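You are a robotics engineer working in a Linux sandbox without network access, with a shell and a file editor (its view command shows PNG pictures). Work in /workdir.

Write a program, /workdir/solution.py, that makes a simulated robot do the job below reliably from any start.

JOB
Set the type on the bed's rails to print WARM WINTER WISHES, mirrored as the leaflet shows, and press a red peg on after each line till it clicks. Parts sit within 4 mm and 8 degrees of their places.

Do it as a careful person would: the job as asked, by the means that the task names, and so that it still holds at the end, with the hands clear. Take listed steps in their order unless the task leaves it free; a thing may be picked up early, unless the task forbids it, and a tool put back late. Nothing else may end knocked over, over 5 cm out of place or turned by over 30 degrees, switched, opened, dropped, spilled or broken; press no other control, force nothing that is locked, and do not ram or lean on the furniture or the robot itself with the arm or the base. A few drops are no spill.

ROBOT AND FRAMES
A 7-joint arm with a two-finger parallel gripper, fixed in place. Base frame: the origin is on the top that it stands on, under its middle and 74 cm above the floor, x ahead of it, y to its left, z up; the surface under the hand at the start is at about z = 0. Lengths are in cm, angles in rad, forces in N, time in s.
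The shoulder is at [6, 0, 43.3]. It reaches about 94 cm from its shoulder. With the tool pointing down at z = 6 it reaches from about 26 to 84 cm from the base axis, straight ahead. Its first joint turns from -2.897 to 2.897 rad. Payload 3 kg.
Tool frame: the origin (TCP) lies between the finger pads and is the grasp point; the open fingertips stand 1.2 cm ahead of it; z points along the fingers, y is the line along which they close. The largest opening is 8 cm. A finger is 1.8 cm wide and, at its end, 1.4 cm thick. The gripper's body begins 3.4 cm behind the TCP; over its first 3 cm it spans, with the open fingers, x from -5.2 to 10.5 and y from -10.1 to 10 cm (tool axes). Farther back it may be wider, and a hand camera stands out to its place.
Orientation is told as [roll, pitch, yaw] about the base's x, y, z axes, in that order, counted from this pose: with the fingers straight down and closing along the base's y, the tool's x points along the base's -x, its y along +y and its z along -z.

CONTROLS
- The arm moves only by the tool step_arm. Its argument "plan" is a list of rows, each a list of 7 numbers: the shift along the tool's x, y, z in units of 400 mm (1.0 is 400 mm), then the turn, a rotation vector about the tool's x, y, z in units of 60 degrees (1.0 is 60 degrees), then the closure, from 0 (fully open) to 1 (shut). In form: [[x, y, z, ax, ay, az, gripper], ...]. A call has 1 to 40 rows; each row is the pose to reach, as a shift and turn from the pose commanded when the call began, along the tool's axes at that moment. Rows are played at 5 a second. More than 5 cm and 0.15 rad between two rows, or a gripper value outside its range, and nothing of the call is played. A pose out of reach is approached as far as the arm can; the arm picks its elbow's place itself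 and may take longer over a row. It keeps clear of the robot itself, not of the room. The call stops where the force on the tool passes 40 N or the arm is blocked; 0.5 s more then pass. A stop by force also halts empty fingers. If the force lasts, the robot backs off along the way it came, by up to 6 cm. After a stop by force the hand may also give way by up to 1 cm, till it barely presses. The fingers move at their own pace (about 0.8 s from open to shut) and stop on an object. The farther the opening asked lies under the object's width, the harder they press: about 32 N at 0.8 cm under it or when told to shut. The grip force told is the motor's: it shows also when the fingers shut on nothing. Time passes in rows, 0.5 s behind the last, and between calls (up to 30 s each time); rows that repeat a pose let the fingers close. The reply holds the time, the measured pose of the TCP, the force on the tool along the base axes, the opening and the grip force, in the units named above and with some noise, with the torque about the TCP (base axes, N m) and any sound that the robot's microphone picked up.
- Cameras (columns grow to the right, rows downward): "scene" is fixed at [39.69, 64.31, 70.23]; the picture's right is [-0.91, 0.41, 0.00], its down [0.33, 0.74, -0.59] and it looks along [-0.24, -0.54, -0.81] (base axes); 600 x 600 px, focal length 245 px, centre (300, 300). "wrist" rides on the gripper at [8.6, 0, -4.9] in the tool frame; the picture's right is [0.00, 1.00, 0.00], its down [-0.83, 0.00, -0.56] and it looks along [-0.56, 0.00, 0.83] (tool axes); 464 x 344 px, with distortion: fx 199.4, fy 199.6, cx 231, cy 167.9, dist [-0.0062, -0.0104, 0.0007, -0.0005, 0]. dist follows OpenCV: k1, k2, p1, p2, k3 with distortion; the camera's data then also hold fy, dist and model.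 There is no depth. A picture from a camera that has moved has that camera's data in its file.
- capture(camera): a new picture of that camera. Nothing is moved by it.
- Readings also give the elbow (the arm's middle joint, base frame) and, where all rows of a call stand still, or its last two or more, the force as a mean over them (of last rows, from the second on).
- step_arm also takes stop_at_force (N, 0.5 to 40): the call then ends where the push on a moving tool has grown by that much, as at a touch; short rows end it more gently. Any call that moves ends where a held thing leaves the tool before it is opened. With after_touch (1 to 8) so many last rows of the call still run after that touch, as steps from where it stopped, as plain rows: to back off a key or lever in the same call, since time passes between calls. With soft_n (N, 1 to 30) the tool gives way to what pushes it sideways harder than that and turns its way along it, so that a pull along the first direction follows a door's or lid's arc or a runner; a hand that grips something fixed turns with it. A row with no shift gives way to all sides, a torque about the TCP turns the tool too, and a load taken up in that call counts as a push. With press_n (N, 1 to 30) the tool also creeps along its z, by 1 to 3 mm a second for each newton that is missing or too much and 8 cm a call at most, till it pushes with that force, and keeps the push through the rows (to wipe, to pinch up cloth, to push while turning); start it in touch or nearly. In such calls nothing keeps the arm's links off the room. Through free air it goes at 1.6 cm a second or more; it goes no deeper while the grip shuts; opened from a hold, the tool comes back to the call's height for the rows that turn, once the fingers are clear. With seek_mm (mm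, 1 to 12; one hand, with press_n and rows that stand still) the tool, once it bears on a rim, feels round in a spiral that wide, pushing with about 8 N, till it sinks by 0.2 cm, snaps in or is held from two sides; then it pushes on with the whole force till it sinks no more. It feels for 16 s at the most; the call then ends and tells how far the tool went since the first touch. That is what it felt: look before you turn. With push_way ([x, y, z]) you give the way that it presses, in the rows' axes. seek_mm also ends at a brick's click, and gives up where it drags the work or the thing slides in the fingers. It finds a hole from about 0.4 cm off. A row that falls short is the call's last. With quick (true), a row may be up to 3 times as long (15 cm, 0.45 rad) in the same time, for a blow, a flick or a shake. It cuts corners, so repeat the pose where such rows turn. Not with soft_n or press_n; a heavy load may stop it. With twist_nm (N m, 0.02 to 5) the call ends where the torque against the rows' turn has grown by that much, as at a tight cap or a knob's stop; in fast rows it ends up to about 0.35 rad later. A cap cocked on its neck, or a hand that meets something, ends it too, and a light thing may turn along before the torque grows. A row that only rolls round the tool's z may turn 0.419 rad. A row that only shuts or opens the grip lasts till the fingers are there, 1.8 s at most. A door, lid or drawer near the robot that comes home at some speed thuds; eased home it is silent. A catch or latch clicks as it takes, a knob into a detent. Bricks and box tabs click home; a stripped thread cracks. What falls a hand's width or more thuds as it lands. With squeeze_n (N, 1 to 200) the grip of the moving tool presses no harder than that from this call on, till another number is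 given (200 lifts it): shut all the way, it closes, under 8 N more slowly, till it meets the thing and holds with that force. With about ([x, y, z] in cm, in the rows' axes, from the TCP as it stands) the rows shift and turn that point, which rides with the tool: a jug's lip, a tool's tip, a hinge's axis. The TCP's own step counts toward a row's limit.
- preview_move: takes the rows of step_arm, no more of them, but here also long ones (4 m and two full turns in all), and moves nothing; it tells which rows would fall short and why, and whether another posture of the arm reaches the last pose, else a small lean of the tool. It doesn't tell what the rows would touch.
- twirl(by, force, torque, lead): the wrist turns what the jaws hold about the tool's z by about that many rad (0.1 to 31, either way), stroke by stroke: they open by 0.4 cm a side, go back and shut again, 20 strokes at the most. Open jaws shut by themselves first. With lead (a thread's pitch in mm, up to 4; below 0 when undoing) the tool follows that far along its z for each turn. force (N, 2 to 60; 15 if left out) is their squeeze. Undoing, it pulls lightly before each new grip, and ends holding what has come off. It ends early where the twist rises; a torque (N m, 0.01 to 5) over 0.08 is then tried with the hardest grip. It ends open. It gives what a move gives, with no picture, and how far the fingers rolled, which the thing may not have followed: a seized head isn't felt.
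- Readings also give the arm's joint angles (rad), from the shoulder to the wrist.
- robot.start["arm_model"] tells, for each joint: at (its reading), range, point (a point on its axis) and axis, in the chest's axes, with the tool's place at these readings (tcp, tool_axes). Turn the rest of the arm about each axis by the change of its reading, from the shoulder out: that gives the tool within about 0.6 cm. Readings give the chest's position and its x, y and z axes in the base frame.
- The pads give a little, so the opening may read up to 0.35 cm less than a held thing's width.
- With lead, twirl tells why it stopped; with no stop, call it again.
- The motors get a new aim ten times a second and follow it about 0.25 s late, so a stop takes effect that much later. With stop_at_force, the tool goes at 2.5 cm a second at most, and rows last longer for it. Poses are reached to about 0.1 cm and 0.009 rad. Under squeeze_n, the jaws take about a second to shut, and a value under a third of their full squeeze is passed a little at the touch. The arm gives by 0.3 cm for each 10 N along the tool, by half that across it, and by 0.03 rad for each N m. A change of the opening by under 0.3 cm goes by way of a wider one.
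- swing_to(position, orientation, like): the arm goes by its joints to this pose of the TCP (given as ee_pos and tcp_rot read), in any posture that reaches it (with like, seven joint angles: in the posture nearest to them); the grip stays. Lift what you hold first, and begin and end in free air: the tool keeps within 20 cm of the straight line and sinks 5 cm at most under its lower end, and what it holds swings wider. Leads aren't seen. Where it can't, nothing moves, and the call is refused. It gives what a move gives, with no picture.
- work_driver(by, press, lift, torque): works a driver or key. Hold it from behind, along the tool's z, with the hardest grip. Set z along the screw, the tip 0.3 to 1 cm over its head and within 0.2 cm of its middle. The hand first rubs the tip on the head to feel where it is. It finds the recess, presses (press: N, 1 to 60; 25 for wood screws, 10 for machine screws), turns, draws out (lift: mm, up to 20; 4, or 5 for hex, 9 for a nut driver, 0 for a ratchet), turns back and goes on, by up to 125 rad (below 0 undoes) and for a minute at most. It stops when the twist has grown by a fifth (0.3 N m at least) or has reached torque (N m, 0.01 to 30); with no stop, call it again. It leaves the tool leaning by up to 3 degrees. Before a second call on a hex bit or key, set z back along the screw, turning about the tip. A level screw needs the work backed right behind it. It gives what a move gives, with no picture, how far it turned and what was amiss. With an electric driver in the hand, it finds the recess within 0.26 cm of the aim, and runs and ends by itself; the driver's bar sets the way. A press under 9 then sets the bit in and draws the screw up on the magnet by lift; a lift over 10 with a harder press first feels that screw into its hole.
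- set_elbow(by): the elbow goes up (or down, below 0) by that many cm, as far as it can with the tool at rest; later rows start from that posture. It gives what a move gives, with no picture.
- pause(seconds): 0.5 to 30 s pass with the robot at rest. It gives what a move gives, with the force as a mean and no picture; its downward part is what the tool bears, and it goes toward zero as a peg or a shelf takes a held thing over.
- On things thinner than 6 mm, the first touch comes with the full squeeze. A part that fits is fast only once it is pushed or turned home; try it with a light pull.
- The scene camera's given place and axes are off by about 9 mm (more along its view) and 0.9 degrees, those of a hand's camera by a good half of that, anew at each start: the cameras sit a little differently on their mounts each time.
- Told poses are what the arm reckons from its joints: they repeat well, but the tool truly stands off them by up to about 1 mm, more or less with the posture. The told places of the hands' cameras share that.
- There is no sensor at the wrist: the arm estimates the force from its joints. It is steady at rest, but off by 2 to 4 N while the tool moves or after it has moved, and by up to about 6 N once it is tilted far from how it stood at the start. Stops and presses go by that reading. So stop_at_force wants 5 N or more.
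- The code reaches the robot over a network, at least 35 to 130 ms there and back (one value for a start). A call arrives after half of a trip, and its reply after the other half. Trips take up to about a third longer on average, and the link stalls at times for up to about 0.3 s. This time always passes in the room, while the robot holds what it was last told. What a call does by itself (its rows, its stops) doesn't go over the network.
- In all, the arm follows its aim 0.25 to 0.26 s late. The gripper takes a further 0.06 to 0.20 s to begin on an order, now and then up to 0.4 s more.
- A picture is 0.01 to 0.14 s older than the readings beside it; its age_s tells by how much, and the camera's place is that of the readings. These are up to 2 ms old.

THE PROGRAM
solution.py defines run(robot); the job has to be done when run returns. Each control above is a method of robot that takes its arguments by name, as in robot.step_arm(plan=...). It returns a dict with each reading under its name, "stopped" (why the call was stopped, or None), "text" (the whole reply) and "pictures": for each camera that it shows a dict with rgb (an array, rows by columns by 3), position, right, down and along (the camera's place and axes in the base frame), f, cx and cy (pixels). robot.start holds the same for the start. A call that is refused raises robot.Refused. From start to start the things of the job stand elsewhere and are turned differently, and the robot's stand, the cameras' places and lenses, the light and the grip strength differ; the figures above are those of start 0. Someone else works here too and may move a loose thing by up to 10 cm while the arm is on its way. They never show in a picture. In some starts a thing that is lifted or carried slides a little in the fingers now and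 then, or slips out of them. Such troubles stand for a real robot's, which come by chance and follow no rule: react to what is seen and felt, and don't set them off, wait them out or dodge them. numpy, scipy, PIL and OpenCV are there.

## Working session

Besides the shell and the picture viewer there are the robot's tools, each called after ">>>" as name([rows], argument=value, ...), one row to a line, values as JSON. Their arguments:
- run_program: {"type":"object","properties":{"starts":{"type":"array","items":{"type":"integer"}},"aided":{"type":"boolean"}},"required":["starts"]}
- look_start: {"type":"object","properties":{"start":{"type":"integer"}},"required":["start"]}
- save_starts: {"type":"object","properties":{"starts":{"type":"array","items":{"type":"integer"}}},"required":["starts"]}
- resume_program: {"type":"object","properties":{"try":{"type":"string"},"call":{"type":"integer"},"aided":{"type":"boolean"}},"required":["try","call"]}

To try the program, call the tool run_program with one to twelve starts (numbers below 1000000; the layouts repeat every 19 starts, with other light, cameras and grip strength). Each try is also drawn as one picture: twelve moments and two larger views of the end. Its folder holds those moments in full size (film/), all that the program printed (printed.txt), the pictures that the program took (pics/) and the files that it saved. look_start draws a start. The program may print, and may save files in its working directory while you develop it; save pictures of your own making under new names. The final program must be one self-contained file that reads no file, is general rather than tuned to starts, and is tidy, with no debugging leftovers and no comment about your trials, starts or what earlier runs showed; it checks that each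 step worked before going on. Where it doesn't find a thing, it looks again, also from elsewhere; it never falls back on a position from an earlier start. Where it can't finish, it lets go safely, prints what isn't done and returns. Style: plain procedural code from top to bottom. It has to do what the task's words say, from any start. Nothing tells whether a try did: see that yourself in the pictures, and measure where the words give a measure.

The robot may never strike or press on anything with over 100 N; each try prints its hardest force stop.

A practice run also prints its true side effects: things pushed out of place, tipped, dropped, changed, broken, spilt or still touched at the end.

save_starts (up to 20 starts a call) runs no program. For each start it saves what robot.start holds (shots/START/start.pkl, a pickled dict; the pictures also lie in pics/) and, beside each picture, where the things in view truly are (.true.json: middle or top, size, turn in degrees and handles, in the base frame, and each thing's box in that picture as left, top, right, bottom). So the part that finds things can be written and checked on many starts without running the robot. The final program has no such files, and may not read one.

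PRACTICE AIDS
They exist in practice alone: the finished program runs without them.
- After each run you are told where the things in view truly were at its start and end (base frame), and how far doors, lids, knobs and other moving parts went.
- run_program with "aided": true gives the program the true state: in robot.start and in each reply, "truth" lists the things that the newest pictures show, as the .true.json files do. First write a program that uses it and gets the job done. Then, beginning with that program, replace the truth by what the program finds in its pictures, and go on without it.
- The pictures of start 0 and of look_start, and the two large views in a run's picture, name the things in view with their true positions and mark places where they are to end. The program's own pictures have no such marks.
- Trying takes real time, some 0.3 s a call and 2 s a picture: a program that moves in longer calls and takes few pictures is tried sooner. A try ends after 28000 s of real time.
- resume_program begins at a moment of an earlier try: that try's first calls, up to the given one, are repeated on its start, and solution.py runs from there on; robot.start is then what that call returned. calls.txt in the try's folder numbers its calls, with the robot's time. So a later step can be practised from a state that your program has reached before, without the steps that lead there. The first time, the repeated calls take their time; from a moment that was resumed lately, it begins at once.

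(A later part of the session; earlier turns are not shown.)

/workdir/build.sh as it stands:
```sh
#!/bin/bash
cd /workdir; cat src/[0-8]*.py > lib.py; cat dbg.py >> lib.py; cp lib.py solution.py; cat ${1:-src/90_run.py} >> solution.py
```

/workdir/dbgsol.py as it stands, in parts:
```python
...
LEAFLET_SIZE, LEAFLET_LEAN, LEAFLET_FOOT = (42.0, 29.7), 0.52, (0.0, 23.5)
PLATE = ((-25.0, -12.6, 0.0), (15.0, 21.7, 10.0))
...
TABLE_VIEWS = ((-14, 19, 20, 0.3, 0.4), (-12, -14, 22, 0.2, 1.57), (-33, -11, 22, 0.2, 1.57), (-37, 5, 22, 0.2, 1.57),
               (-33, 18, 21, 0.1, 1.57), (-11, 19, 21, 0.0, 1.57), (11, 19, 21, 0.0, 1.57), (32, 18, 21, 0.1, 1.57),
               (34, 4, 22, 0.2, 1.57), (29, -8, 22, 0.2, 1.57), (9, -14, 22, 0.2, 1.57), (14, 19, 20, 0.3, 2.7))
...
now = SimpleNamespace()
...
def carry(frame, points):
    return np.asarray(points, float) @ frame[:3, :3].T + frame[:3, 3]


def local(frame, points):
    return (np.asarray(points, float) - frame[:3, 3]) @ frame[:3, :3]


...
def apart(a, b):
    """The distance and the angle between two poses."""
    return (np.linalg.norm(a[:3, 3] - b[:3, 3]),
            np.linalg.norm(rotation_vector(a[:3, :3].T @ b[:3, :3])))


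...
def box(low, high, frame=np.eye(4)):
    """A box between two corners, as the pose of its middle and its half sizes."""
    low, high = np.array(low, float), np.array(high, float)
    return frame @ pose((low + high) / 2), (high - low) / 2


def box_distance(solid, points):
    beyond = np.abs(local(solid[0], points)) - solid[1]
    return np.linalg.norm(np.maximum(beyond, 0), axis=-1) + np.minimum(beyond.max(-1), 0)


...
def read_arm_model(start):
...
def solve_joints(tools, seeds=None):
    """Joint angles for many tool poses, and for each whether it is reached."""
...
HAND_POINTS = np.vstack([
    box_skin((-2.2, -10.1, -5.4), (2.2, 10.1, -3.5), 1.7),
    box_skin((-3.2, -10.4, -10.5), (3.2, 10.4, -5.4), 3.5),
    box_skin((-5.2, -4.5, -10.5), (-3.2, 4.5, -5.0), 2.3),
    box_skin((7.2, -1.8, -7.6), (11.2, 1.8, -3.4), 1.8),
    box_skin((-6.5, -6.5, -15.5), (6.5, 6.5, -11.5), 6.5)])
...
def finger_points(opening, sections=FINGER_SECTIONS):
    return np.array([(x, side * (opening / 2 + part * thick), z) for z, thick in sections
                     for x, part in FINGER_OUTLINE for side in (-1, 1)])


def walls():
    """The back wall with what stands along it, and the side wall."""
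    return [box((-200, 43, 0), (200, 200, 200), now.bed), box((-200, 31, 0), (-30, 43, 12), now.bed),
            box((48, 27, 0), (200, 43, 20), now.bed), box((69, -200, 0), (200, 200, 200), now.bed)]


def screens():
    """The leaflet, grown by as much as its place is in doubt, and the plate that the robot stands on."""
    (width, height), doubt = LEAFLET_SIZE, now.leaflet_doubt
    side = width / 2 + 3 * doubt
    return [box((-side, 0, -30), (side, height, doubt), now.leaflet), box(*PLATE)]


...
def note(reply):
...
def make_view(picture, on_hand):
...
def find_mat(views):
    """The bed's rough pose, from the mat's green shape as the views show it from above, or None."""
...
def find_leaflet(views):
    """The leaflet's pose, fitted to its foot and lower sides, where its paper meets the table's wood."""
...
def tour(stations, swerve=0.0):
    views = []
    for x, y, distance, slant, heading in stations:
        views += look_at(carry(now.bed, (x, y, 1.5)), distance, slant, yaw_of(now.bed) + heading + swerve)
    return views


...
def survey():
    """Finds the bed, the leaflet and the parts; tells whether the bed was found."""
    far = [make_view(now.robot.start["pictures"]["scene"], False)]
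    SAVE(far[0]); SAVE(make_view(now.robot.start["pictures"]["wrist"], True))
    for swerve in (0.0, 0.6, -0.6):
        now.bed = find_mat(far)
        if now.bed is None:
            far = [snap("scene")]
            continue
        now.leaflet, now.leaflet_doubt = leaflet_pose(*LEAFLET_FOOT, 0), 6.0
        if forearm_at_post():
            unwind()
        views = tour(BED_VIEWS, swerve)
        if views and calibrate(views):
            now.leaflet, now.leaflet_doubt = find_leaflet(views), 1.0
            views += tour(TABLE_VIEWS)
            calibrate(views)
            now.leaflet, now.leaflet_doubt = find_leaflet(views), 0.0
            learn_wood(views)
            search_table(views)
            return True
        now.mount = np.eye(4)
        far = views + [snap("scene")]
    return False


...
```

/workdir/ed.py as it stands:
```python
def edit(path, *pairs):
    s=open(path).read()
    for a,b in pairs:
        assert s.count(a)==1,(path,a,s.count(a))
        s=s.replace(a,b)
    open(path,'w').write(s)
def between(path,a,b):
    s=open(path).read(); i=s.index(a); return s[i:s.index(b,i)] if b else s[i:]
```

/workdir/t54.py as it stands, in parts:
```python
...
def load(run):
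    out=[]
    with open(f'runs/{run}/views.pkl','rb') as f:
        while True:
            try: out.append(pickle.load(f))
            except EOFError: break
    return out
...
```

```bash
cd /workdir && export OMP_NUM_THREADS=1 OPENBLAS_NUM_THREADS=1 && cat > t57.py <<'EOF'
import pickle, numpy as np, glob, sys, os, time
import dbgsol as S
from dbgsol import *
S.DBG=lambda *a: None
for d in sorted(glob.glob('runs/03[123]_start*'))[int(sys.argv[1])::2]:
    f=sorted(glob.glob(d+'/state_*.pkl'),key=lambda f:int(f.split('_')[-1][:-4]))
    if not f: continue
    st=pickle.load(open(f[0],'rb'))
    V=[]
    with open(d+'/views.pkl','rb') as g:
        for k in range(7): V.append(pickle.load(g))
    vars(now).update(V[6]['state']); now.parts=[]
    vs=[SimpleNamespace(**v,maps={}) for v in V[2:6]]
    t=time.time(); L=find_leaflet(vs)
    print(d[5:],np.round(local(st['bed'],L[:3,3])-local(st['bed'],st['leaflet'][:3,3]),2)[:2],round(np.degrees(apart(L,st['leaflet'])[1]),1),round(time.time()-t,1))
EOF
(python3 t57.py 0 > /tmp/a0.txt 2>&1 & python3 t57.py 1 > /tmp/a1.txt 2>&1; wait); cat /tmp/a0.txt /tmp/a1.txt
```

```text
031_start100 [-0.3   0.32] 0.1 0.2
031_start12 [-0.05 -0.27] 0.5 0.3
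031_start263 [0.45 0.39] 0.3 0.2
031_start96 [0.3  0.28] 0.1 0.2
031_start98 [0.77 0.35] 0.1 0.2
032_start101 [0.51 0.37] 0.4 0.2
032_start104 [0.37 0.29] 0.2 0.2
032_start106 [0.65 0.43] 0.1 0.2
032_start109 [-0.62  0.3 ] 0.5 0.3
032_start112 [-0.38  0.29] 0.7 0.2
033_start109 [-0.56  0.3 ] 0.5 0.2
033_start205 [0.71 0.33] 0.2 0.2
033_start214 [-0.15  0.24] 0.2 0.2
033_start234 [0.66 0.33] 0.3 0.2
031_start103 [0.63 0.41] 0.1 0.2
031_start202 [0.6  0.38] 0.0 0.2
031_start95 [-0.63  0.37] 0.1 0.2
031_start97 [0.33 0.31] 0.1 0.2
031_start99 [0.34 0.31] 0.2 0.2
032_start102 [0.5  0.27] 0.0 0.2
032_start105 [-0.56  0.33] 0.1 0.2
032_start108 [0.68 0.3 ] 0.4 0.2
032_start110 [0.5  0.29] 0.4 0.2
032_start113 [7.81 0.09] 0.5 0.2
033_start200 [0.52 0.33] 0.2 0.2
033_start207 [-0.38  0.02] 0.1 0.2
033_start218 [3.31 0.37] 0.3 0.2
033_start280 [-0.56  0.32] 0.2 0.2
```

```bash
cd /workdir && export OMP_NUM_THREADS=1 OPENBLAS_NUM_THREADS=1 && python3 - <<'EOF'
from ed import *
edit('src/20_arm.py',
('''    (width, height), doubt = LEAFLET_SIZE, now.leaflet_doubt
    side = width / 2 + 3 * doubt
    return [box((-side, 0, -30), (side, height, doubt), now.leaflet), box(*PLATE)]
''','''    (width, height), (aside, ahead) = LEAFLET_SIZE, now.leaflet_doubt
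    return [box((-width / 2 - aside, 0, -30), (width / 2 + aside, height, ahead), now.leaflet), box(*PLATE)]
'''))
edit('src/90_run.py',("0), 6.0","0), (15, 6)"),("find_leaflet(views), 1.0","find_leaflet(views), (10, 0.5)"),("find_leaflet(views), 0.0","find_leaflet(views), (0, 0)"))
EOF
./build.sh && cp solution.py dbgsol.py && python3 final.py && cat > t58.py <<'EOF'
import pickle, numpy as np, glob, sys, os
import dbgsol as S
from dbgsol import *
sc=[]
S.DBG=lambda *a: sc.append(a[-1])
true={}
for d in sorted(glob.glob('runs/03[123]_start*')):
    s=int(d.split('start')[1]); f=sorted(glob.glob(d+'/state_*.pkl'),key=lambda f:int(f.split('_')[-1][:-4]))
    if f: st=pickle.load(open(f[0],'rb')); true[s%19]=(st['bed'],st['leaflet'])
starts=sorted(int(s) for s in os.listdir('shots'))[int(sys.argv[1])::2]
for s in starts:
    start=pickle.load(open(f'shots/{s}/start.pkl','rb')); T=true[s%19]
    vars(now).clear(); vars(now).update(mount=np.eye(4),parts=[],held=None,opening=8.0,shunned=[])
    note(start); read_arm_model(start)
    a,b=make_view(start['pictures']['scene'],False),make_view(start['pictures']['wrist'],True)
    row=[]
    for vs in ([a],[a,b]):
        r=find_mat(vs); row+=[*local(T[0],r[:3,3])[:2],np.degrees(apart(T[0],r)[1]),sc[-1]]
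    print(s,s%19,*np.round(row,2))
EOF
(python3 t58.py 0 > /tmp/a0.txt 2>&1 & python3 t58.py 1 > /tmp/a1.txt 2>&1; wait); python3 - <<'EOF'
import numpy as np
a=np.vstack([np.loadtxt('/tmp/a0.txt'),np.loadtxt('/tmp/a1.txt')])
np.set_printoptions(suppress=True,linewidth=150)
print(len(a)); print('max',np.abs(a).max(0)); print('rms',np.sqrt((a**2).mean(0)).round(2))
print(a[np.argsort(a[:,5])[:12]])
print(a[np.argsort(-np.hypot(a[:,6],a[:,7]))[:5]])
EOF
```

```text
unused top ['run']
2064 lines; 0 over 120; max 120
119
max [704.    18.     3.51   4.53   2.04   0.85   3.48   4.53   2.08   0.88]
rms [277.61  10.41   1.01   1.15   0.71   0.76   0.84   0.91   0.78   0.76]
[[ 14.    14.     1.53   1.62   0.07   0.43   0.53   1.62   0.07   0.45]
 [240.    12.     1.46  -0.31   0.03   0.56   1.46  -0.31   0.03   0.56]
 [253.     6.    -0.49   0.42   0.04   0.57  -0.49   0.42   0.04   0.61]
 [258.    11.    -1.52  -1.36   0.01   0.59  -1.52  -0.36   0.01   0.6 ]
 [215.     6.     3.51  -0.58   0.04   0.62   2.51   0.42   0.04   0.64]
 [145.    12.     1.46   0.69   2.03   0.63   1.46   0.69   2.03   0.66]
 [430.    12.    -0.54   0.7    0.03   0.65   0.46   0.69   0.03   0.69]
 [201.    11.     0.48   0.64   0.01   0.65   0.48   0.64   1.99   0.59]
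 [280.    14.    -0.47  -0.38   0.07   0.66  -0.47  -0.38   0.07   0.68]
 [ 10.    10.    -0.39  -1.09   1.01   0.66  -1.1   -0.39   0.99   0.7 ]
 [363.     2.    -1.54   2.59   0.     0.66  -0.54   1.59   0.     0.58]
 [324.     1.     0.49   0.53   0.08   0.66   0.49   0.53   0.08   0.67]]
[[704.     1.    -0.51   4.53   0.08   0.68  -0.51   4.53   0.08   0.61]
 [282.    16.     3.48  -0.57   0.01   0.8    3.48  -0.57   0.01   0.73]
 [207.    17.    -1.21   2.43   0.92   0.72  -1.21   2.43   1.08   0.67]
 [323.     0.     1.79   1.86   1.06   0.78   1.79   1.86   1.06   0.74]
 [215.     6.     3.51  -0.58   0.04   0.62   2.51   0.42   0.04   0.64]]
```

View /workdir/shots/704/pics/000_scene.png

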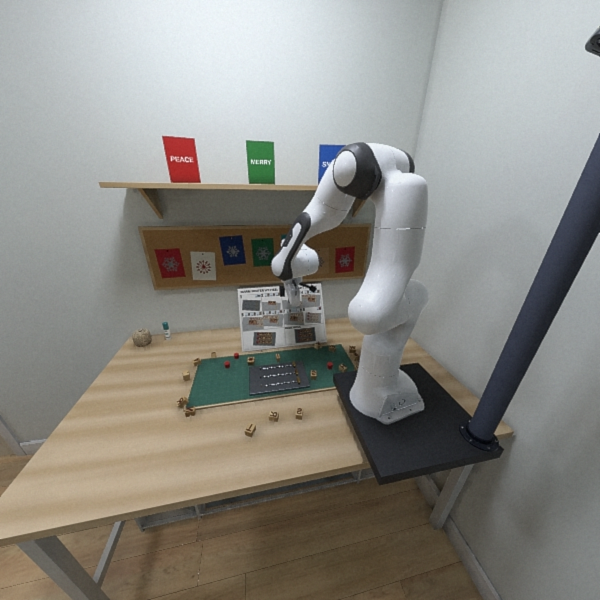

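```bash
cd /workdir && export OMP_NUM_THREADS=1 OPENBLAS_NUM_THREADS=1 && cat > t59.py <<'EOF'
import pickle, numpy as np, glob, sys, os, time
import dbgsol as S
from dbgsol import *
S.DBG=lambda *a: None
def gap(poses):
    keep=now.leaflet,now.leaflet_doubt
    now.leaflet=T; now.leaflet_doubt=(0,0)
    L=screens()[:1]; W=walls()
    now.leaflet,now.leaflet_doubt=keep
    pts=np.vstack([HAND_POINTS,finger_points(8.0)])
    out=[]
    for sol in (L,W):
        g=min(box_distance(b,carry(p,pts)).min() for p in poses[::2]+poses[-1:] for b in sol)
        g=min(g,min(box_distance(b,np.array([p[:3,3]-k*p[:3,2] for p in poses for k in (17,25)])).min()-5.5 for b in sol)); out.append(g)
    return out
worst=[9,9]
def follow(poses,opening=None):
    g=gap(poses); worst[0]=min(worst[0],g[0]); worst[1]=min(worst[1],g[1])
    for p in poses[::4]+poses[-1:]: now.joints=solve_joints([p],now.joints)[0][0]
    now.tool=poses[-1]; return True
S.follow=follow; S.snap=lambda *a: now.tool
for d in sorted(glob.glob('runs/03[123]_start*'))[int(sys.argv[1])::2]:
    f=sorted(glob.glob(d+'/state_*.pkl'),key=lambda f:int(f.split('_')[-1][:-4]))
    if not f: continue
    st=pickle.load(open(f[0],'rb')); T=st['leaflet']
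    V=[]
    with open(d+'/views.pkl','rb') as g:
        while True:
            try: V.append(pickle.load(g))
            except EOFError: break
    vars(now).update(V[6]['state']); now.parts=[]; now.shunned=[]
    vs=[SimpleNamespace(**v,maps={}) for v in V[2:6]]
    now.leaflet,now.leaflet_doubt=find_leaflet(vs),(10,0.5)
    now.tool,now.joints=V[5]['state']['tool'],V[5]['state']['joints']
    worst[:]=99,99; tools=tour(TABLE_VIEWS)
    old=[v['tool'] for v in V[6:18]]
    moved=[(k,round(apart(a,b)[0])) for k,(a,b) in enumerate(zip(tools,old)) if apart(a,b)[0]>1.5]
    E=find_leaflet([SimpleNamespace(**v,maps={}) for v in V[-6:] if v['on_hand']])
    print(d[5:],len(tools),np.round(worst,1),'old',round(gap(old)[0],1),moved,'end',np.round(local(st['bed'],E[:3,3])-local(st['bed'],T[:3,3]),1)[:2],flush=True)
EOF
(python3 t59.py 0 > /tmp/a0.txt 2>&1 & python3 t59.py 1 > /tmp/a1.txt 2>&1; wait); cat /tmp/a0.txt /tmp/a1.txt
```

```text
031_start100 12 [2.3 5.4] old 2.3 [] end [-0.2  0.3]
031_start12 12 [2.6 5.5] old 5.3 [(0, 24), (1, 30), (2, 21), (3, 19), (4, 15), (5, 19), (6, 23), (7, 22), (8, 12), (9, 10), (10, 23), (11, 31)] end [-0.3  0.2]
031_start263 12 [2.9 5.5] old 2.9 [] end [0.5 0.4]
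031_start96 12 [2.2 5.4] old 1.0 [(0, 4), (11, 4)] end [0.5 0.3]
031_start98 12 [2.4 5.5] old 1.7 [(4, 7), (10, 4)] end [0.8 0.3]
032_start101 12 [2.6 5.4] old 2.7 [] end [0.6 0.4]
032_start104 12 [3.4 5.4] old 3.3 [] end [0.8 0.3]
032_start106 12 [2.6 5.5] old 1.6 [(0, 4)] end [0.8 0.5]
032_start109 12 [2.3 5.4] old 3.4 [(4, 4)] end [-0.6  0.3]
032_start112 12 [2.6 5.3] old 2.6 [] end [0.6 0.3]
033_start109 12 [2.3 5.4] old 3.5 [(4, 4)] end [-0.6  0.3]
033_start205 12 [2.8 5.5] old 2.6 [] end [0.6 0.4]
033_start214 12 [2.2 5.4] old 2.2 [] end [-0.1  0.3]
033_start234 12 [2.5 5.4] old 2.4 [] end [0.7 0.4]
031_start103 12 [2.8 5.5] old 2.3 [(4, 8)] end [0.7 0.4]
031_start202 12 [2.7 5.5] old 1.3 [(4, 8), (5, 4)] end [0.7 0.3]
031_start95 12 [2.4 5.6] old 1.5 [(7, 4)] end [0.3 0.4]
031_start97 12 [2.7 5.4] old 2.6 [(5, 4)] end [0.3 0.5]
031_start99 12 [2.8 5.4] old 2.2 [] end [0.4 0.3]
032_start102 12 [2.8 5.5] old 2.0 [] end [0.5 0.3]
032_start105 12 [3.1 5.5] old 2.9 [(4, 7)] end [-0.3  0.4]
032_start108 12 [3.2 5. ] old 5.5 [(0, 4), (11, 3)] end [0.8 0.3]
032_start110 12 [2.8 5.5] old 3.5 [(0, 4)] end [0.5 0.3]
032_start113 12 [3.1 5.4] old 2.9 [] end [0.8 0.3]
033_start200 12 [3.1 5.5] old 3.2 [(4, 7)] end [0.8 0.4]
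033_start207 12 [3.  5.3] old 0.9 [(5, 4), (6, 4)] end [0.8 0.5]
033_start218 12 [3.4 5.4] old 4.8 [(0, 4)] end [1.3 0.4]
033_start280 12 [2.9 5.4] old 2.2 [] end [-0.6  0.3]
```

```bash
cd /workdir && export OMP_NUM_THREADS=1 OPENBLAS_NUM_THREADS=1 && cp -r src old/src_035 && python3 final.py && python3 -c "import solution; print('ok')" && sed -n '/^def survey/,$p' solution.py
```

```text
unused top ['run']
2064 lines; 0 over 120; max 120
ok
def survey():
    """Finds the bed, the leaflet and the parts; tells whether the bed was found."""
    far = [make_view(now.robot.start["pictures"]["scene"], False)]
    for swerve in (0.0, 0.6, -0.6):
        now.bed = find_mat(far)
        if now.bed is None:
            far = [snap("scene")]
            continue
        now.leaflet, now.leaflet_doubt = leaflet_pose(*LEAFLET_FOOT, 0), (15, 6)
        if forearm_at_post():
            unwind()
        views = tour(BED_VIEWS, swerve)
        if views and calibrate(views):
            now.leaflet, now.leaflet_doubt = find_leaflet(views), (10, 0.5)
            views += tour(TABLE_VIEWS)
            calibrate(views)
            now.leaflet, now.leaflet_doubt = find_leaflet(views), (0, 0)
            learn_wood(views)
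            search_table(views)
            return True
        now.mount = np.eye(4)
        far = views + [snap("scene")]
    return False


def run(robot):
    vars(now).clear()
    vars(now).update(robot=robot, mount=np.eye(4), parts=[], held=None, opening=8.0, rail_offset=0.0,
                     shunned=[], doubts=[], least_worth=0.52)
    note(robot.start)
    read_arm_model(robot.start)
    blocks = [(row, column) for row, letters in enumerate(LINES) for column in range(len(letters))]
    pegs = [(row, len(letters)) for row, letters in enumerate(LINES)]
    if survey():
        if complete(blocks):
            complete(blocks + pegs)
        tour(BED_VIEWS[:1])
    else:
        print("The hand could not get a close look at the bed.")
    for row, column in open_slots(blocks + pegs):
        kind = kind_for((row, column))
        print(f"Not done: line {row + 1}, place {column + 1} ({NAMES.get(kind, kind)}).")
```

>>> run_program(starts=[704,713,714,715,716,717,718,719,720,721,722,723])

```text
start 704: the program ran to its end; ended at 809 s after 528 calls; force stops 0; side effects: none; picture: runs/036_start704/film.png
truly, at the start (base frame, cm): letter w block middle [70.0, -31.9, 1.5], turned 14.0 degrees; letter a block middle [67.2, -39.4, 2.1], turned -64.0 degrees; letter r block middle [37.1, -6.6, 1.2], turned 68.0 degrees; letter m block middle [12.1, -41.7, 2.1], turned -61.0 degrees; snowflake block middle [44.2, -35.6, 2.1], turned 176.0 degrees; letter w block middle [-2.4, -30.8, 1.6], turned 105.0 degrees; letter n block middle [64.8, -13.7, 1.2], turned 94.0 degrees; letter t block middle [44.8, -3.0, 1.2], turned -30.0 degrees; letter e block middle [6.2, -37.9, 2.1], turned -137.0 degrees; letter r block middle [68.2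, -17.9, 1.8], turned 114.0 degrees; letter w block middle [-3.6, -36.9, 1.2], turned 161.0 degrees; letter i block middle [32.4, -35.8, 2.1], turned -178.0 degrees; letter s block middle [19.4, -22.3, 2.1], turned -13.0 degrees; letter h block middle [6.2, -23.9, 2.1], turned -155.0 degrees; letter e block middle [60.8, -43.4, 1.8], turned 4.0 degrees; letter s block middle [28.4, -6.1, 1.2], turned 160.0 degrees
truly, at the end (base frame, cm): letter w block middle [28.0, -19.7, 3.2], turned -180.0 degrees; letter a block middle [30.7, -29.3, 3.2], turned -180.0 degrees; letter r block middle [32.9, -29.3, 3.2], turned -180.0 degrees; letter m block middle [35.1, -29.3, 3.2], turned -180.0 degrees; snowflake block middle [37.8, -29.3, 3.2], turned 0.0 degrees; letter w block middle [27.9, -24.5, 3.2], turned -180.0 degrees; letter i block middle [30.2, -19.7, 3.2], turned 0.0 degrees; letter n block middle [31.8, -24.5, 3.2], turned -180.0 degrees; letter t block middle [34.0, -24.5, 3.2], turned -180.0 degrees; letter e block middle [36.1, -24.5, 3.2], turned -180.0 degrees; letter r block middle [38.1, -24.5, 3.2], turned 180.0 degrees; letter w block middle [28.1, -29.3, 3.2], turned -180.0 degrees; letter i block middle [30.1, -24.5, 3.2], turned 0.0 degrees; letter s block middle [38.0, -19.6, 3.2], turned -180.0 degrees; letter h block middle [34.0, -19.7, 3.2], turned -180.0 degrees; letter e block middle [35.9, -19.7, 3.2], turned -180.0 degrees
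A part slipped out of the fingers; looking for it.
A part slipped out of the fingers; looking for it.

start 713: the program ran to its end; ended at 875 s after 587 calls; force stops 0; side effects: none; picture: runs/036_start713/film.png
truly, at the start (base frame, cm): letter w block middle [40.7, 37.7, 1.2], turned 98.0 degrees; letter a block middle [63.9, 35.1, 2.1], turned 52.0 degrees; letter r block middle [58.5, 38.7, 2.1], turned 78.0 degrees; letter m block middle [43.3, -6.7, 2.1], turned 138.0 degrees; snowflake block middle [46.1, -2.6, 2.1], turned 172.0 degrees; letter w block middle [25.8, 0.5, 2.1], turned -53.0 degrees; letter i block middle [27.4, -15.5, 1.7], turned 154.0 degrees; letter n block middle [54.2, 33.5, 2.1], turned -73.0 degrees; letter t block middle [67.8, 24.7, 2.1], turned -31.0 degrees; letter e block middle [36.3, 0.8, 2.1], turned 79.0 degrees; letter r block middle [59.7, 48.7, 1.1], turned 134.0 degrees; letter w block middle [64.1, 11.1, 2.1], turned -149.0 degrees; letter i block middle [75.8, 31.2, 2.1], turned -8.0 degrees; letter s block middle [57.7, 1.3, 1.1], turned -57.0 degrees; letter h block middle [24.7, -7.0, 2.1], turned -88.0 degrees; letter e block middle [77.2, 24.8, 2.1], turned -91.0 degrees
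truly, at the end (base frame, cm): letter w block middle [44.2, 9.7, 3.2], turned -135.0 degrees; letter a block middle [46.0, 11.6, 3.2], turned -135.0 degrees; letter r block middle [47.6, 13.1, 3.2], turned -135.0 degrees; letter m block middle [49.2, 14.7, 3.2], turned -135.0 degrees; snowflake block middle [51.0, 16.5, 3.2], turned 45.0 degrees; letter w block middle [40.7, 13.0, 3.2], turned -135.0 degrees; letter i block middle [38.8, 18.0, 3.2], turned -135.0 degrees; letter n block middle [43.4, 15.8, 3.2], turned 45.0 degrees; letter t block middle [45.0, 17.3, 3.2], turned -134.0 degrees; letter e block middle [46.5, 18.9, 3.2], turned -135.0 degrees; letter r block middle [48.0, 20.3, 3.2], turned -135.0 degrees; letter w block middle [37.3, 16.5, 3.2], turned -135.0 degrees; letter i block middle [42.2, 14.5, 3.2], turned -135.0 degrees; letter s block middle [44.4, 23.5, 3.2], turned -135.0 degrees; letter h block middle [41.6, 20.7, 3.2], turned -135.0 degrees; letter e block middle [42.9, 22.1, 3.2], turned -135.0 degrees
A part slipped out of the fingers; looking for it.
A part slipped out of the fingers; looking for it.

start 714: the program ran to its end; ended at 851 s after 551 calls; force stops 0; side effects: none; picture: runs/036_start714/film.png
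truly, at the start (base frame, cm): letter w block middle [25.0, 67.6, 2.1], turned 178.0 degrees; letter a block middle [35.6, 43.2, 2.1], turned -9.0 degrees; letter r block middle [12.7, 69.0, 1.1], turned -17.0 degrees; letter m block middle [37.2, 10.0, 2.1], turned -1.0 degrees; snowflake block middle [7.1, 33.9, 1.2], turned -33.0 degrees; letter w block middle [37.8, 2.3, 1.6], turned -119.0 degrees; letter i block middle [27.4, 1.2, 1.2], turned -28.0 degrees; letter n block middle [26.9, 61.5, 2.1], turned 108.0 degrees; letter t block middle [38.7, 54.6, 2.1], turned 120.0 degrees; letter e block middle [41.2, 18.0, 2.1], turned 40.0 degrees; letter r block middle [19.3, 72.4, 2.1], turned 96.0 degrees; letter w block middle [33.0, 1.7, 1.2], turned 177.0 degrees; letter i block middle [29.9, 68.9, 2.1], turned -172.0 degrees; letter s block middle [25.4, 9.5, 2.1], turned 96.0 degrees; letter h block middle [35.6, 34.7, 2.1], turned -37.0 degrees; letter e block middle [26.8, 75.8, 1.2], turned -25.0 degrees
truly, at the end (base frame, cm): letter w block middle [29.3, 33.1, 3.2], turned -90.0 degrees; letter a block middle [29.3, 35.7, 3.2], turned -90.0 degrees; letter r block middle [24.5, 43.1, 3.2], turned -90.0 degrees; letter m block middle [29.3, 40.1, 3.2], turned -90.0 degrees; snowflake block middle [29.3, 42.8, 3.2], turned -90.0 degrees; letter w block middle [19.6, 33.0, 3.2], turned -90.0 degrees; letter i block middle [19.7, 35.2, 3.2], turned 90.0 degrees; letter n block middle [24.5, 36.8, 3.2], turned -90.0 degrees; letter t block middle [24.5, 39.0, 3.2], turned -90.0 degrees; letter e block middle [24.5, 41.1, 3.2], turned -90.0 degrees; letter r block middle [29.3, 37.9, 3.2], turned -90.0 degrees; letter w block middle [24.4, 32.9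, 3.2], turned -90.0 degrees; letter i block middle [24.5, 35.1, 3.2], turned 90.0 degrees; letter s block middle [19.7, 43.0, 3.2], turned -90.0 degrees; letter h block middle [19.6, 39.0, 3.2], turned -90.0 degrees; letter e block middle [19.6, 40.9, 3.2], turned -90.0 degrees

start 715: the program ran to its end; ended at 938 s after 599 calls; force stops 0; side effects: none; picture: runs/036_start715/film.png
truly, at the start (base frame, cm): letter w block middle [21.1, 67.7, 2.1], turned 132.0 degrees; letter a block middle [5.7, 46.5, 1.2], turned -175.0 degrees; letter r block middle [36.8, 55.3, 2.1], turned -81.0 degrees; letter m block middle [41.4, 38.5, 2.1], turned -51.0 degrees; snowflake block middle [38.3, 17.1, 2.1], turned 173.0 degrees; letter w block middle [32.1, 25.0, 2.1], turned -97.0 degrees; letter i block middle [13.5, 38.7, 1.6], turned -86.0 degrees; letter n block middle [16.3, 80.4, 1.0], turned 33.0 degrees; letter t block middle [25.2, 73.8, 2.1], turned 140.0 degrees; letter e block middle [23.1, 16.5, 2.1], turned -69.0 degrees; letter r block middle [42.8, 52.0, 2.1], turned -17.0 degrees; letter w block middle [31.9, 6.2, 1.2], turned -157.0 degrees; letter i block middle [5.9, 60.3, 1.2], turned 32.0 degrees; letter s block middle [43.9, 26.4, 1.8], turned 123.0 degrees; letter h block middle [36.2, 34.4, 2.1], turned -156.0 degrees; letter e block middle [41.0, 67.3, 2.1], turned 54.0 degrees
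truly, at the end (base frame, cm): letter w block middle [29.3, 38.1, 3.2], turned -90.0 degrees; letter a block middle [29.3, 40.8, 3.2], turned -90.0 degrees; letter r block middle [29.3, 42.9, 3.2], turned -90.0 degrees; letter m block middle [29.3, 45.2, 3.2], turned -90.0 degrees; snowflake block middle [29.3, 47.8, 3.2], turned -90.0 degrees; letter w block middle [19.6, 38.0, 3.2], turned -90.0 degrees; letter i block middle [19.6, 40.2, 3.2], turned -90.0 degrees; letter n block middle [24.5, 41.8, 3.2], turned 90.0 degrees; letter t block middle [24.5, 44.0, 3.2], turned -90.0 degrees; letter e block middle [19.6, 46.0, 3.2], turned -90.0 degrees; letter r block middle [24.5, 48.1, 3.2], turned -90.0 degrees; letter w block middle [24.5, 38.0, 3.2], turned -90.0 degrees; letter i block middle [24.5, 40.1, 3.2], turned 90.0 degrees; letter s block middle [19.6, 48.1, 3.2], turned -90.0 degrees; letter h block middle [19.7, 44.0, 3.2], turned -90.0 degrees; letter e block middle [24.5, 46.1, 3.2], turned -90.0 degrees
A part slipped out of the fingers; looking for it.
A part slipped out of the fingers; looking for it.
A part slipped out of the fingers; looking for it.
A part slipped out of the fingers; looking for it.

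start 716: the program ran to its end; ended at 920 s after 592 calls; force stops 0; side effects: none; picture: runs/036_start716/film.png
truly, at the start (base frame, cm): letter w block middle [13.0, 74.0, 1.2], turned 117.0 degrees; letter a block middle [46.6, 47.6, 1.1], turned 20.0 degrees; letter r block middle [30.6, 75.3, 2.1], turned -35.0 degrees; letter m block middle [37.5, 17.2, 2.1], turned 74.0 degrees; snowflake block middle [37.8, 9.6, 2.1], turned -165.0 degrees; letter w block middle [37.4, 47.2, 2.1], turned 46.0 degrees; letter i block middle [32.9, 3.0, 1.2], turned 159.0 degrees; letter n block middle [39.5, 59.9, 2.1], turned -92.0 degrees; letter t block middle [8.1, 34.9, 1.2], turned 113.0 degrees; letter e block middle [22.5, 13.7, 2.1], turned 94.0 degrees; letter r block middle [8.2, 47.4, 1.2], turned -176.0 degrees; letter w block middle [22.0, 5.6, 1.2], turned 155.0 degrees; letter i block middle [44.2, 56.5, 1.2], turned -164.0 degrees; letter s block middle [23.1, 22.1, 2.1], turned 102.0 degrees; letter h block middle [29.9, 9.8, 2.1], turned 65.0 degrees; letter e block middle [12.6, 60.1, 1.2], turned 74.0 degrees
truly, at the end (base frame, cm): letter w block middle [24.5, 37.9, 3.2], turned -90.0 degrees; letter a block middle [29.4, 40.7, 3.2], turned -90.0 degrees; letter r block middle [24.6, 48.3, 3.2], turned -90.0 degrees; letter m block middle [29.4, 45.1, 3.2], turned -90.0 degrees; snowflake block middle [29.4, 47.7, 3.2], turned 90.0 degrees; letter w block middle [29.3, 38.0, 3.2], turned -90.0 degrees; letter i block middle [24.5, 40.1, 3.2], turned -90.0 degrees; letter n block middle [24.6, 41.8, 3.2], turned 90.0 degrees; letter t block middle [24.5, 44.0, 3.2], turned -90.0 degrees; letter e block middle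 [19.8, 45.9, 3.2], turned -90.0 degrees; letter r block middle [29.4, 42.8, 3.2], turned -90.0 degrees; letter w block middle [19.7, 38.0, 3.2], turned -90.0 degrees; letter i block middle [19.7, 40.1, 3.2], turned 90.0 degrees; letter s block middle [19.7, 41.9, 3.2], turned -90.0 degrees; letter h block middle [19.7, 44.0, 3.2], turned -90.0 degrees; letter e block middle [24.5, 46.3, 3.2], turned -90.0 degrees

start 717: the program ran to its end; ended at 820 s after 548 calls; force stops 0; side effects: none; picture: runs/036_start717/film.png
truly, at the start (base frame, cm): letter w block middle [33.2, 58.1, 2.1], turned 124.0 degrees; letter a block middle [16.6, 73.0, 1.2], turned 100.0 degrees; letter r block middle [22.1, 55.3, 2.1], turned 74.0 degrees; letter m block middle [45.5, 29.3, 1.2], turned 2.0 degrees; snowflake block middle [41.1, 12.1, 2.1], turned -132.0 degrees; letter w block middle [38.0, 32.6, 2.1], turned 2.0 degrees; letter i block middle [6.1, 32.4, 1.2], turned 134.0 degrees; letter n block middle [42.6, 46.0, 2.1], turned -44.0 degrees; letter t block middle [41.0, 56.9, 2.1], turned -106.0 degrees; letter e block middle [28.3, 6.3, 2.1], turned 41.0 degrees; letter r block middle [5.6, 39.2, 1.2], turned -178.0 degrees; letter w block middle [6.6, 25.4, 1.2], turned 158.0 degrees; letter i block middle [10.6, 36.4, 1.2], turned -173.0 degrees; letter s block middle [35.2, 7.4, 2.1], turned -175.0 degrees; letter h block middle [22.0, 11.5, 2.1], turned -122.0 degrees; letter e block middle [8.5, 44.8, 1.2], turned -51.0 degrees
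truly, at the end (base frame, cm): letter w block middle [29.3, 28.1, 3.2], turned -90.0 degrees; letter a block middle [29.3, 30.8, 3.2], turned -90.0 degrees; letter r block middle [29.3, 33.0, 3.2], turned -90.0 degrees; letter m block middle [29.2, 35.2, 3.2], turned -90.0 degrees; snowflake block middle [29.3, 37.7, 3.2], turned -90.0 degrees; letter w block middle [24.5, 28.0, 3.2], turned -90.0 degrees; letter i block middle [24.5, 30.1, 3.2], turned 90.0 degrees; letter n block middle [24.5, 31.8, 3.2], turned 90.0 degrees; letter t block middle [24.5, 34.0, 3.2], turned -90.0 degrees; letter e block middle [19.7, 36.0, 3.2], turned -90.0 degrees; letter r block middle [24.5, 38.1, 3.2], turned -90.0 degrees; letter w block middle [19.7, 28.0, 3.2], turned -90.0 degrees; letter i block middle [19.6, 30.2, 3.2], turned -90.0 degrees; letter s block middle [19.7, 31.9, 3.2], turned -90.0 degrees; letter h block middle [19.7, 34.0, 3.2], turned -90.0 degrees; letter e block middle [24.5, 36.1, 3.2], turned -90.0 degrees

start 718: the program ran to its end; ended at 816 s after 557 calls; force stops 0; side effects: none; picture: runs/036_start718/film.png
truly, at the start (base frame, cm): letter w block middle [72.7, -13.4, 1.6], turned -95.0 degrees; letter a block middle [79.9, -23.1, 1.2], turned -107.0 degrees; letter r block middle [71.6, -20.0, 2.1], turned -118.0 degrees; letter m block middle [14.0, -22.3, 2.1], turned 21.0 degrees; snowflake block middle [20.8, -28.1, 2.1], turned -141.0 degrees; letter i block middle [10.5, -39.9, 2.1], turned 39.0 degrees; letter n block middle [65.7, -41.9, 2.1], turned -45.0 degrees; letter t block middle [66.3, -16.8, 2.1], turned -170.0 degrees; letter e block middle [38.5, -13.4, 1.2], turned -78.0 degrees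; letter r block middle [80.5, -17.9, 1.2], turned -11.0 degrees; letter w block middle [45.8, -43.7, 1.8], turned 10.0 degrees; letter i block middle [81.2, -38.1, 1.2], turned 30.0 degrees; letter s block middle [5.7, -35.8, 1.2], turned 169.0 degrees; letter h block middle [46.1, -6.6, 1.2], turned 67.0 degrees; letter e block middle [65.4, -36.1, 2.1], turned -5.0 degrees; letter s block middle [20.6, -44.3, 1.2], turned 86.0 degrees
truly, at the end (base frame, cm): letter w block middle [38.1, -29.3, 3.2], turned -180.0 degrees; letter a block middle [40.7, -29.3, 3.2], turned -180.0 degrees; letter r block middle [43.0, -29.3, 3.2], turned -180.0 degrees; letter m block middle [45.2, -29.3, 3.2], turned -180.0 degrees; snowflake block middle [47.8, -29.3, 3.2], turned -180.0 degrees; letter w block middle [37.9, -24.5, 3.2], turned -180.0 degrees; letter i block middle [40.1, -24.5, 3.2], turned -180.0 degrees; letter n block middle [41.8, -24.5, 3.2], turned -180.0 degrees; letter t block middle [44.0, -24.5, 3.2], turned -180.0 degrees; letter e block middle [46.0, -19.6, 3.2], turned -180.0 degrees; letter r block middle [48.3, -24.5, 3.2], turned -180.0 degrees; letter w block middle [38.0, -19.7, 3.2], turned -180.0 degrees; letter i block middle [40.1, -19.7, 3.2], turned -180.0 degrees; letter s block middle [48.0, -19.7, 3.2], turned -179.0 degrees; letter h block middle [44.0, -19.7, 3.2], turned -180.0 degrees; letter e block middle [46.1, -24.5, 3.2], turned -180.0 degrees
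A part slipped out of the fingers; looking for it.
A part slipped out of the fingers; looking for it.
A part slipped out of the fingers; looking for it.
A part slipped out of the fingers; looking for it.

start 719: the program ran to its end; ended at 870 s after 543 calls; force stops 0; side effects: none; picture: runs/036_start719/film.png
truly, at the start (base frame, cm): letter w block middle [24.7, 63.6, 2.1], turned -93.0 degrees; letter a block middle [5.2, 64.8, 1.2], turned -88.0 degrees; letter r block middle [23.3, 76.1, 1.2], turned 44.0 degrees; letter m block middle [45.9, 13.6, 1.2], turned 2.0 degrees; snowflake block middle [13.3, 49.5, 1.2], turned -99.0 degrees; letter w block middle [43.9, 41.2, 1.8], turned 167.0 degrees; letter i block middle [18.2, 2.0, 1.2], turned 71.0 degrees; letter n block middle [29.0, 59.0, 2.1], turned 85.0 degrees; letter t block middle [18.7, 75.2, 1.2], turned 62.0 degrees; letter e block middle [38.5, 25.0, 2.1], turned -81.0 degrees; letter r block middle [39.1, 60.6, 2.1], turned -23.0 degrees; letter w block middle [44.6, 2.9, 1.2], turned 126.0 degrees; letter i block middle [4.7, 36.3, 1.2], turned -175.0 degrees; letter s block middle [11.8, 35.8, 1.2], turned -108.0 degrees; letter h block middle [44.4, 34.7, 1.6], turned -86.0 degrees; letter e block middle [20.2, 63.3, 2.1], turned -147.0 degrees
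truly, at the end (base frame, cm): letter w block middle [24.5, 33.0, 3.2], turned -90.0 degrees; letter a block middle [29.3, 35.8, 3.2], turned -90.0 degrees; letter r block middle [24.5, 43.3, 3.2], turned -90.0 degrees; letter m block middle [29.3, 40.2, 3.2], turned -90.0 degrees; snowflake block middle [29.3, 42.8, 3.2], turned 90.0 degrees; letter w block middle [19.7, 33.1, 3.2], turned -90.0 degrees; letter i block middle [19.7, 35.2, 3.2], turned 90.0 degrees; letter n block middle [24.5, 36.8, 3.2], turned -90.0 degrees; letter t block middle [24.5, 39.0, 3.2], turned -90.0 degrees; letter e block middle [19.7, 41.0, 3.2], turned -90.0 degrees; letter r block middle [29.3, 37.9, 3.2], turned -90.0 degrees; letter w block middle [29.3, 33.1, 3.2], turned -90.0 degrees; letter i block middle [24.5, 35.1, 3.2], turned -90.0 degrees; letter s block middle [19.7, 43.2, 3.2], turned -90.0 degrees; letter h block middle [19.7, 39.0, 3.2], turned -90.0 degrees; letter e block middle [24.4, 41.2, 3.2], turned -90.0 degrees

start 720: the program ran to its end; ended at 928 s after 585 calls; force stops 0; side effects: none; picture: runs/036_start720/film.png
truly, at the start (base frame, cm): letter w block middle [50.7, 35.0, 1.2], turned 148.0 degrees; letter a block middle [52.5, 40.7, 1.2], turned 39.0 degrees; letter r block middle [67.8, 26.2, 1.2], turned -20.0 degrees; letter m block middle [30.6, -22.1, 2.1], turned -157.0 degrees; snowflake block middle [26.4, -28.9, 2.1], turned -18.0 degrees; letter w block middle [32.8, -27.0, 2.1], turned -60.0 degrees; letter i block middle [40.2, -16.1, 2.1], turned -32.0 degrees; letter n block middle [59.1, 17.7, 2.1], turned -153.0 degrees; letter t block middle [40.1, 32.6, 1.2], turned -91.0 degrees; letter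 e block middle [32.1, -33.0, 1.0], turned -38.0 degrees; letter r block middle [64.1, 11.9, 2.1], turned -148.0 degrees; letter w block middle [33.8, 15.3, 1.6], turned 74.0 degrees; letter i block middle [45.9, 24.0, 2.1], turned 30.0 degrees; letter s block middle [46.9, -15.1, 1.8], turned -102.0 degrees; letter h block middle [49.1, -3.3, 2.1], turned -124.0 degrees; letter e block middle [52.1, -7.3, 2.1], turned -59.0 degrees
truly, at the end (base frame, cm): letter w block middle [33.5, -1.2, 3.2], turned -135.0 degrees; letter a block middle [38.9, -2.6, 3.2], turned -135.0 degrees; letter r block middle [40.8, 6.1, 3.2], turned -135.0 degrees; letter m block middle [42.0, 0.6, 3.2], turned -135.0 degrees; snowflake block middle [43.9, 2.4, 3.2], turned 45.0 degrees; letter w block middle [37.0, -4.5, 3.2], turned -135.0 degrees; letter i block middle [31.6, 3.8, 3.2], turned -135.0 degrees; letter n block middle [36.2, 1.5, 3.2], turned -136.0 degrees; letter t block middle [37.8, 3.1, 3.2], turned -135.0 degrees; letter e block middle [35.9, 7.9, 3.2], turned -135.0 degrees; letter r block middle [40.4, -1.1, 3.2], turned -135.0 degrees; letter w block middle [30.2, 2.3, 3.2], turned -135.0 degrees; letter i block middle [35.0, 0.4, 3.2], turned 44.0 degrees; letter s block middle [37.3, 9.4, 3.2], turned -135.0 degrees; letter h block middle [34.4, 6.5, 3.2], turned -135.0 degrees; letter e block middle [39.3, 4.6, 3.2], turned -135.0 degrees
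A part slipped out of the fingers; looking for it.
A part slipped out of the fingers; looking for it.

start 721: the program ran to its end; ended at 928 s after 601 calls; force stops 0; side effects: none; picture: runs/036_start721/film.png
truly, at the start (base frame, cm): letter w block middle [69.7, 23.2, 2.1], turned 96.0 degrees; letter a block middle [66.9, 42.4, 2.1], turned -180.0 degrees; letter r block middle [76.5, 37.0, 1.2], turned 123.0 degrees; letter m block middle [25.5, 2.7, 2.1], turned 51.0 degrees; snowflake block middle [37.9, 27.0, 1.2], turned 28.0 degrees; letter w block middle [23.1, -5.0, 2.1], turned -52.0 degrees; letter i block middle [20.6, -12.5, 1.2], turned 131.0 degrees; letter n block middle [64.9, 13.4, 2.1], turned -23.0 degrees; letter t block middle [80.3, 23.4, 1.2], turned -84.0 degrees; letter e block middle [40.7, -11.5, 2.1], turned -59.0 degrees; letter r block middle [53.0, 48.7, 1.2], turned 124.0 degrees; letter w block middle [28.6, -13.7, 2.1], turned -169.0 degrees; letter i block middle [62.0, 39.8, 2.1], turned -15.0 degrees; letter s block middle [57.6, 0.5, 1.1], turned 150.0 degrees; letter h block middle [45.7, -7.5, 2.1], turned -72.0 degrees; letter e block middle [57.6, 41.4, 2.1], turned 157.0 degrees
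truly, at the end (base frame, cm): letter w block middle [44.2, 9.7, 3.2], turned -135.0 degrees; letter a block middle [46.0, 11.6, 3.2], turned -135.0 degrees; letter r block middle [47.9, 20.2, 3.2], turned -135.0 degrees; letter m block middle [49.1, 14.7, 3.2], turned -135.0 degrees; snowflake block middle [51.0, 16.5, 3.2], turned -135.0 degrees; letter w block middle [37.3, 16.5, 3.2], turned -135.0 degrees; letter i block middle [38.8, 18.0, 3.2], turned -135.0 degrees; letter n block middle [43.4, 15.7, 3.2], turned 45.0 degrees; letter t block middle [44.9, 17.2, 3.2], turned -135.0 degrees; letter e block middle [46.4, 18.8, 3.2], turned -135.0 degrees; letter r block middle [47.6, 13.1, 3.2], turned -135.0 degrees; letter w block middle [40.7, 13.0, 3.2], turned -135.0 degrees; letter i block middle [42.2, 14.5, 3.2], turned 45.0 degrees; letter s block middle [44.4, 23.6, 3.2], turned -135.0 degrees; letter h block middle [41.5, 20.7, 3.2], turned -135.0 degrees; letter e block middle [42.9, 22.1, 3.2], turned -135.0 degrees
A part slipped out of the fingers; looking for it.

start 722: the program ran to its end; ended at 670 s after 466 calls; force stops 0; side effects: none; picture: runs/036_start722/film.png
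truly, at the start (base frame, cm): letter w block middle [27.9, 19.4, 1.2], turned 91.0 degrees; letter a block middle [45.3, 23.6, 2.1], turned -155.0 degrees; letter r block middle [25.5, 6.6, 1.2], turned -127.0 degrees; letter m block middle [22.1, 12.6, 1.2], turned -116.0 degrees; snowflake block middle [33.4, -19.4, 2.1], turned 42.0 degrees; letter w block middle [31.0, -6.8, 2.1], turned 68.0 degrees; letter i block middle [30.9, -13.9, 2.1], turned 22.0 degrees; letter n block middle [61.0, 12.2, 2.1], turned 34.0 degrees; letter t block middle [61.4, 39.2, 1.2], turned 49.0 degrees; letter e block middle [19.9, -29.9, 1.2], turned -165.0 degrees; letter r block middle [43.4, 38.8, 1.2], turned 121.0 degrees; letter w block middle [26.1, -9.8, 2.1], turned 140.0 degrees; letter i block middle [45.4, 32.8, 1.2], turned 75.0 degrees; letter h block middle [51.9, 0.6, 2.1], turned 3.0 degrees; letter e block middle [58.4, 1.1, 2.1], turned -164.0 degrees; letter s block middle [30.9, -28.4, 2.1], turned -163.0 degrees
truly, at the end (base frame, cm): letter w block middle [40.6, -0.8, 3.2], turned -135.0 degrees; letter a block middle [42.5, 1.0, 3.2], turned -135.0 degrees; letter r block middle [44.3, 9.7, 3.2], turned -135.0 degrees; letter m block middle [45.6, 4.1, 3.2], turned -135.0 degrees; snowflake block middle [47.4, 6.0, 3.2], turned -135.0 degrees; letter w block middle [37.1, 2.4, 3.2], turned -135.0 degrees; letter i block middle [35.2, 7.4, 3.2], turned 45.0 degrees; letter n block middle [39.8, 5.1, 3.2], turned 45.0 degrees; letter t block middle [41.4, 6.7, 3.2], turned -135.0 degrees; letter e block middle [42.9, 8.2, 3.2], turned -135.0 degrees; letter r block middle [44.0, 2.6, 3.2], turned -135.0 degrees; letter w block middle [33.7, 5.9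, 3.2], turned -135.0 degrees; letter i block middle [38.6, 3.9, 3.2], turned 45.0 degrees; letter s block middle [40.8, 13.0, 3.2], turned -135.0 degrees; letter h block middle [38.0, 10.1, 3.2], turned -135.0 degrees; letter e block middle [39.3, 11.5, 3.2], turned -135.0 degrees

start 723: the program ran to its end; ended at 761 s after 480 calls; force stops 0; side effects: none; picture: runs/036_start723/film.png
truly, at the start (base frame, cm): letter w block middle [70.0, -31.9, 1.5], turned 14.0 degrees; letter a block middle [67.2, -39.4, 2.1], turned -64.0 degrees; letter r block middle [37.1, -6.6, 1.2], turned 68.0 degrees; letter m block middle [12.1, -41.7, 2.1], turned -61.0 degrees; snowflake block middle [44.2, -35.6, 2.1], turned 176.0 degrees; letter w block middle [-2.4, -30.8, 1.6], turned 105.0 degrees; letter i block middle [0.6, -22.1, 2.1], turned 2.0 degrees; letter n block middle [64.8, -13.7, 1.2], turned 94.0 degrees; letter t block middle [44.8, -3.0, 1.2], turned -30.0 degrees; letter e block middle [6.2, -37.9, 2.1], turned -137.0 degrees; letter r block middle [68.2, -17.9, 1.8], turned 114.0 degrees; letter w block middle [-3.6, -36.9, 1.2], turned 161.0 degrees; letter i block middle [32.4, -35.8, 2.1], turned -178.0 degrees; letter s block middle [19.4, -22.3, 2.1], turned -13.0 degrees; letter h block middle [6.2, -23.9, 2.1], turned -155.0 degrees; letter e block middle [60.8, -43.4, 1.8], turned 4.0 degrees
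truly, at the end (base frame, cm): letter w block middle [28.0, -19.7, 3.2], turned -180.0 degrees; letter a block middle [30.7, -29.3, 3.2], turned 180.0 degrees; letter r block middle [32.9, -29.3, 3.2], turned 180.0 degrees; letter m block middle [35.1, -29.3, 3.2], turned 180.0 degrees; snowflake block middle [37.9, -29.3, 3.2], turned 0.0 degrees; letter w block middle [27.9, -24.5, 3.2], turned -180.0 degrees; letter i block middle [30.2, -19.7, 3.2], turned -180.0 degrees; letter n block middle [31.8, -24.5, 3.2], turned 0.0 degrees; letter t block middle [34.0, -24.5, 3.2], turned 180.0 degrees; letter e block middle [36.2, -24.5, 3.2], turned -180.0 degrees; letter r block middle [38.2, -24.5, 3.2], turned -180.0 degrees; letter w block middle [28.1, -29.3, 3.2], turned -180.0 degrees; letter i block middle [30.1, -24.5, 3.2], turned 0.0 degrees; letter s block middle [38.1, -19.7, 3.2], turned -180.0 degrees; letter h block middle [34.0, -19.7, 3.2], turned 180.0 degrees; letter e block middle [36.0, -19.6, 3.2], turned 180.0 degrees
```

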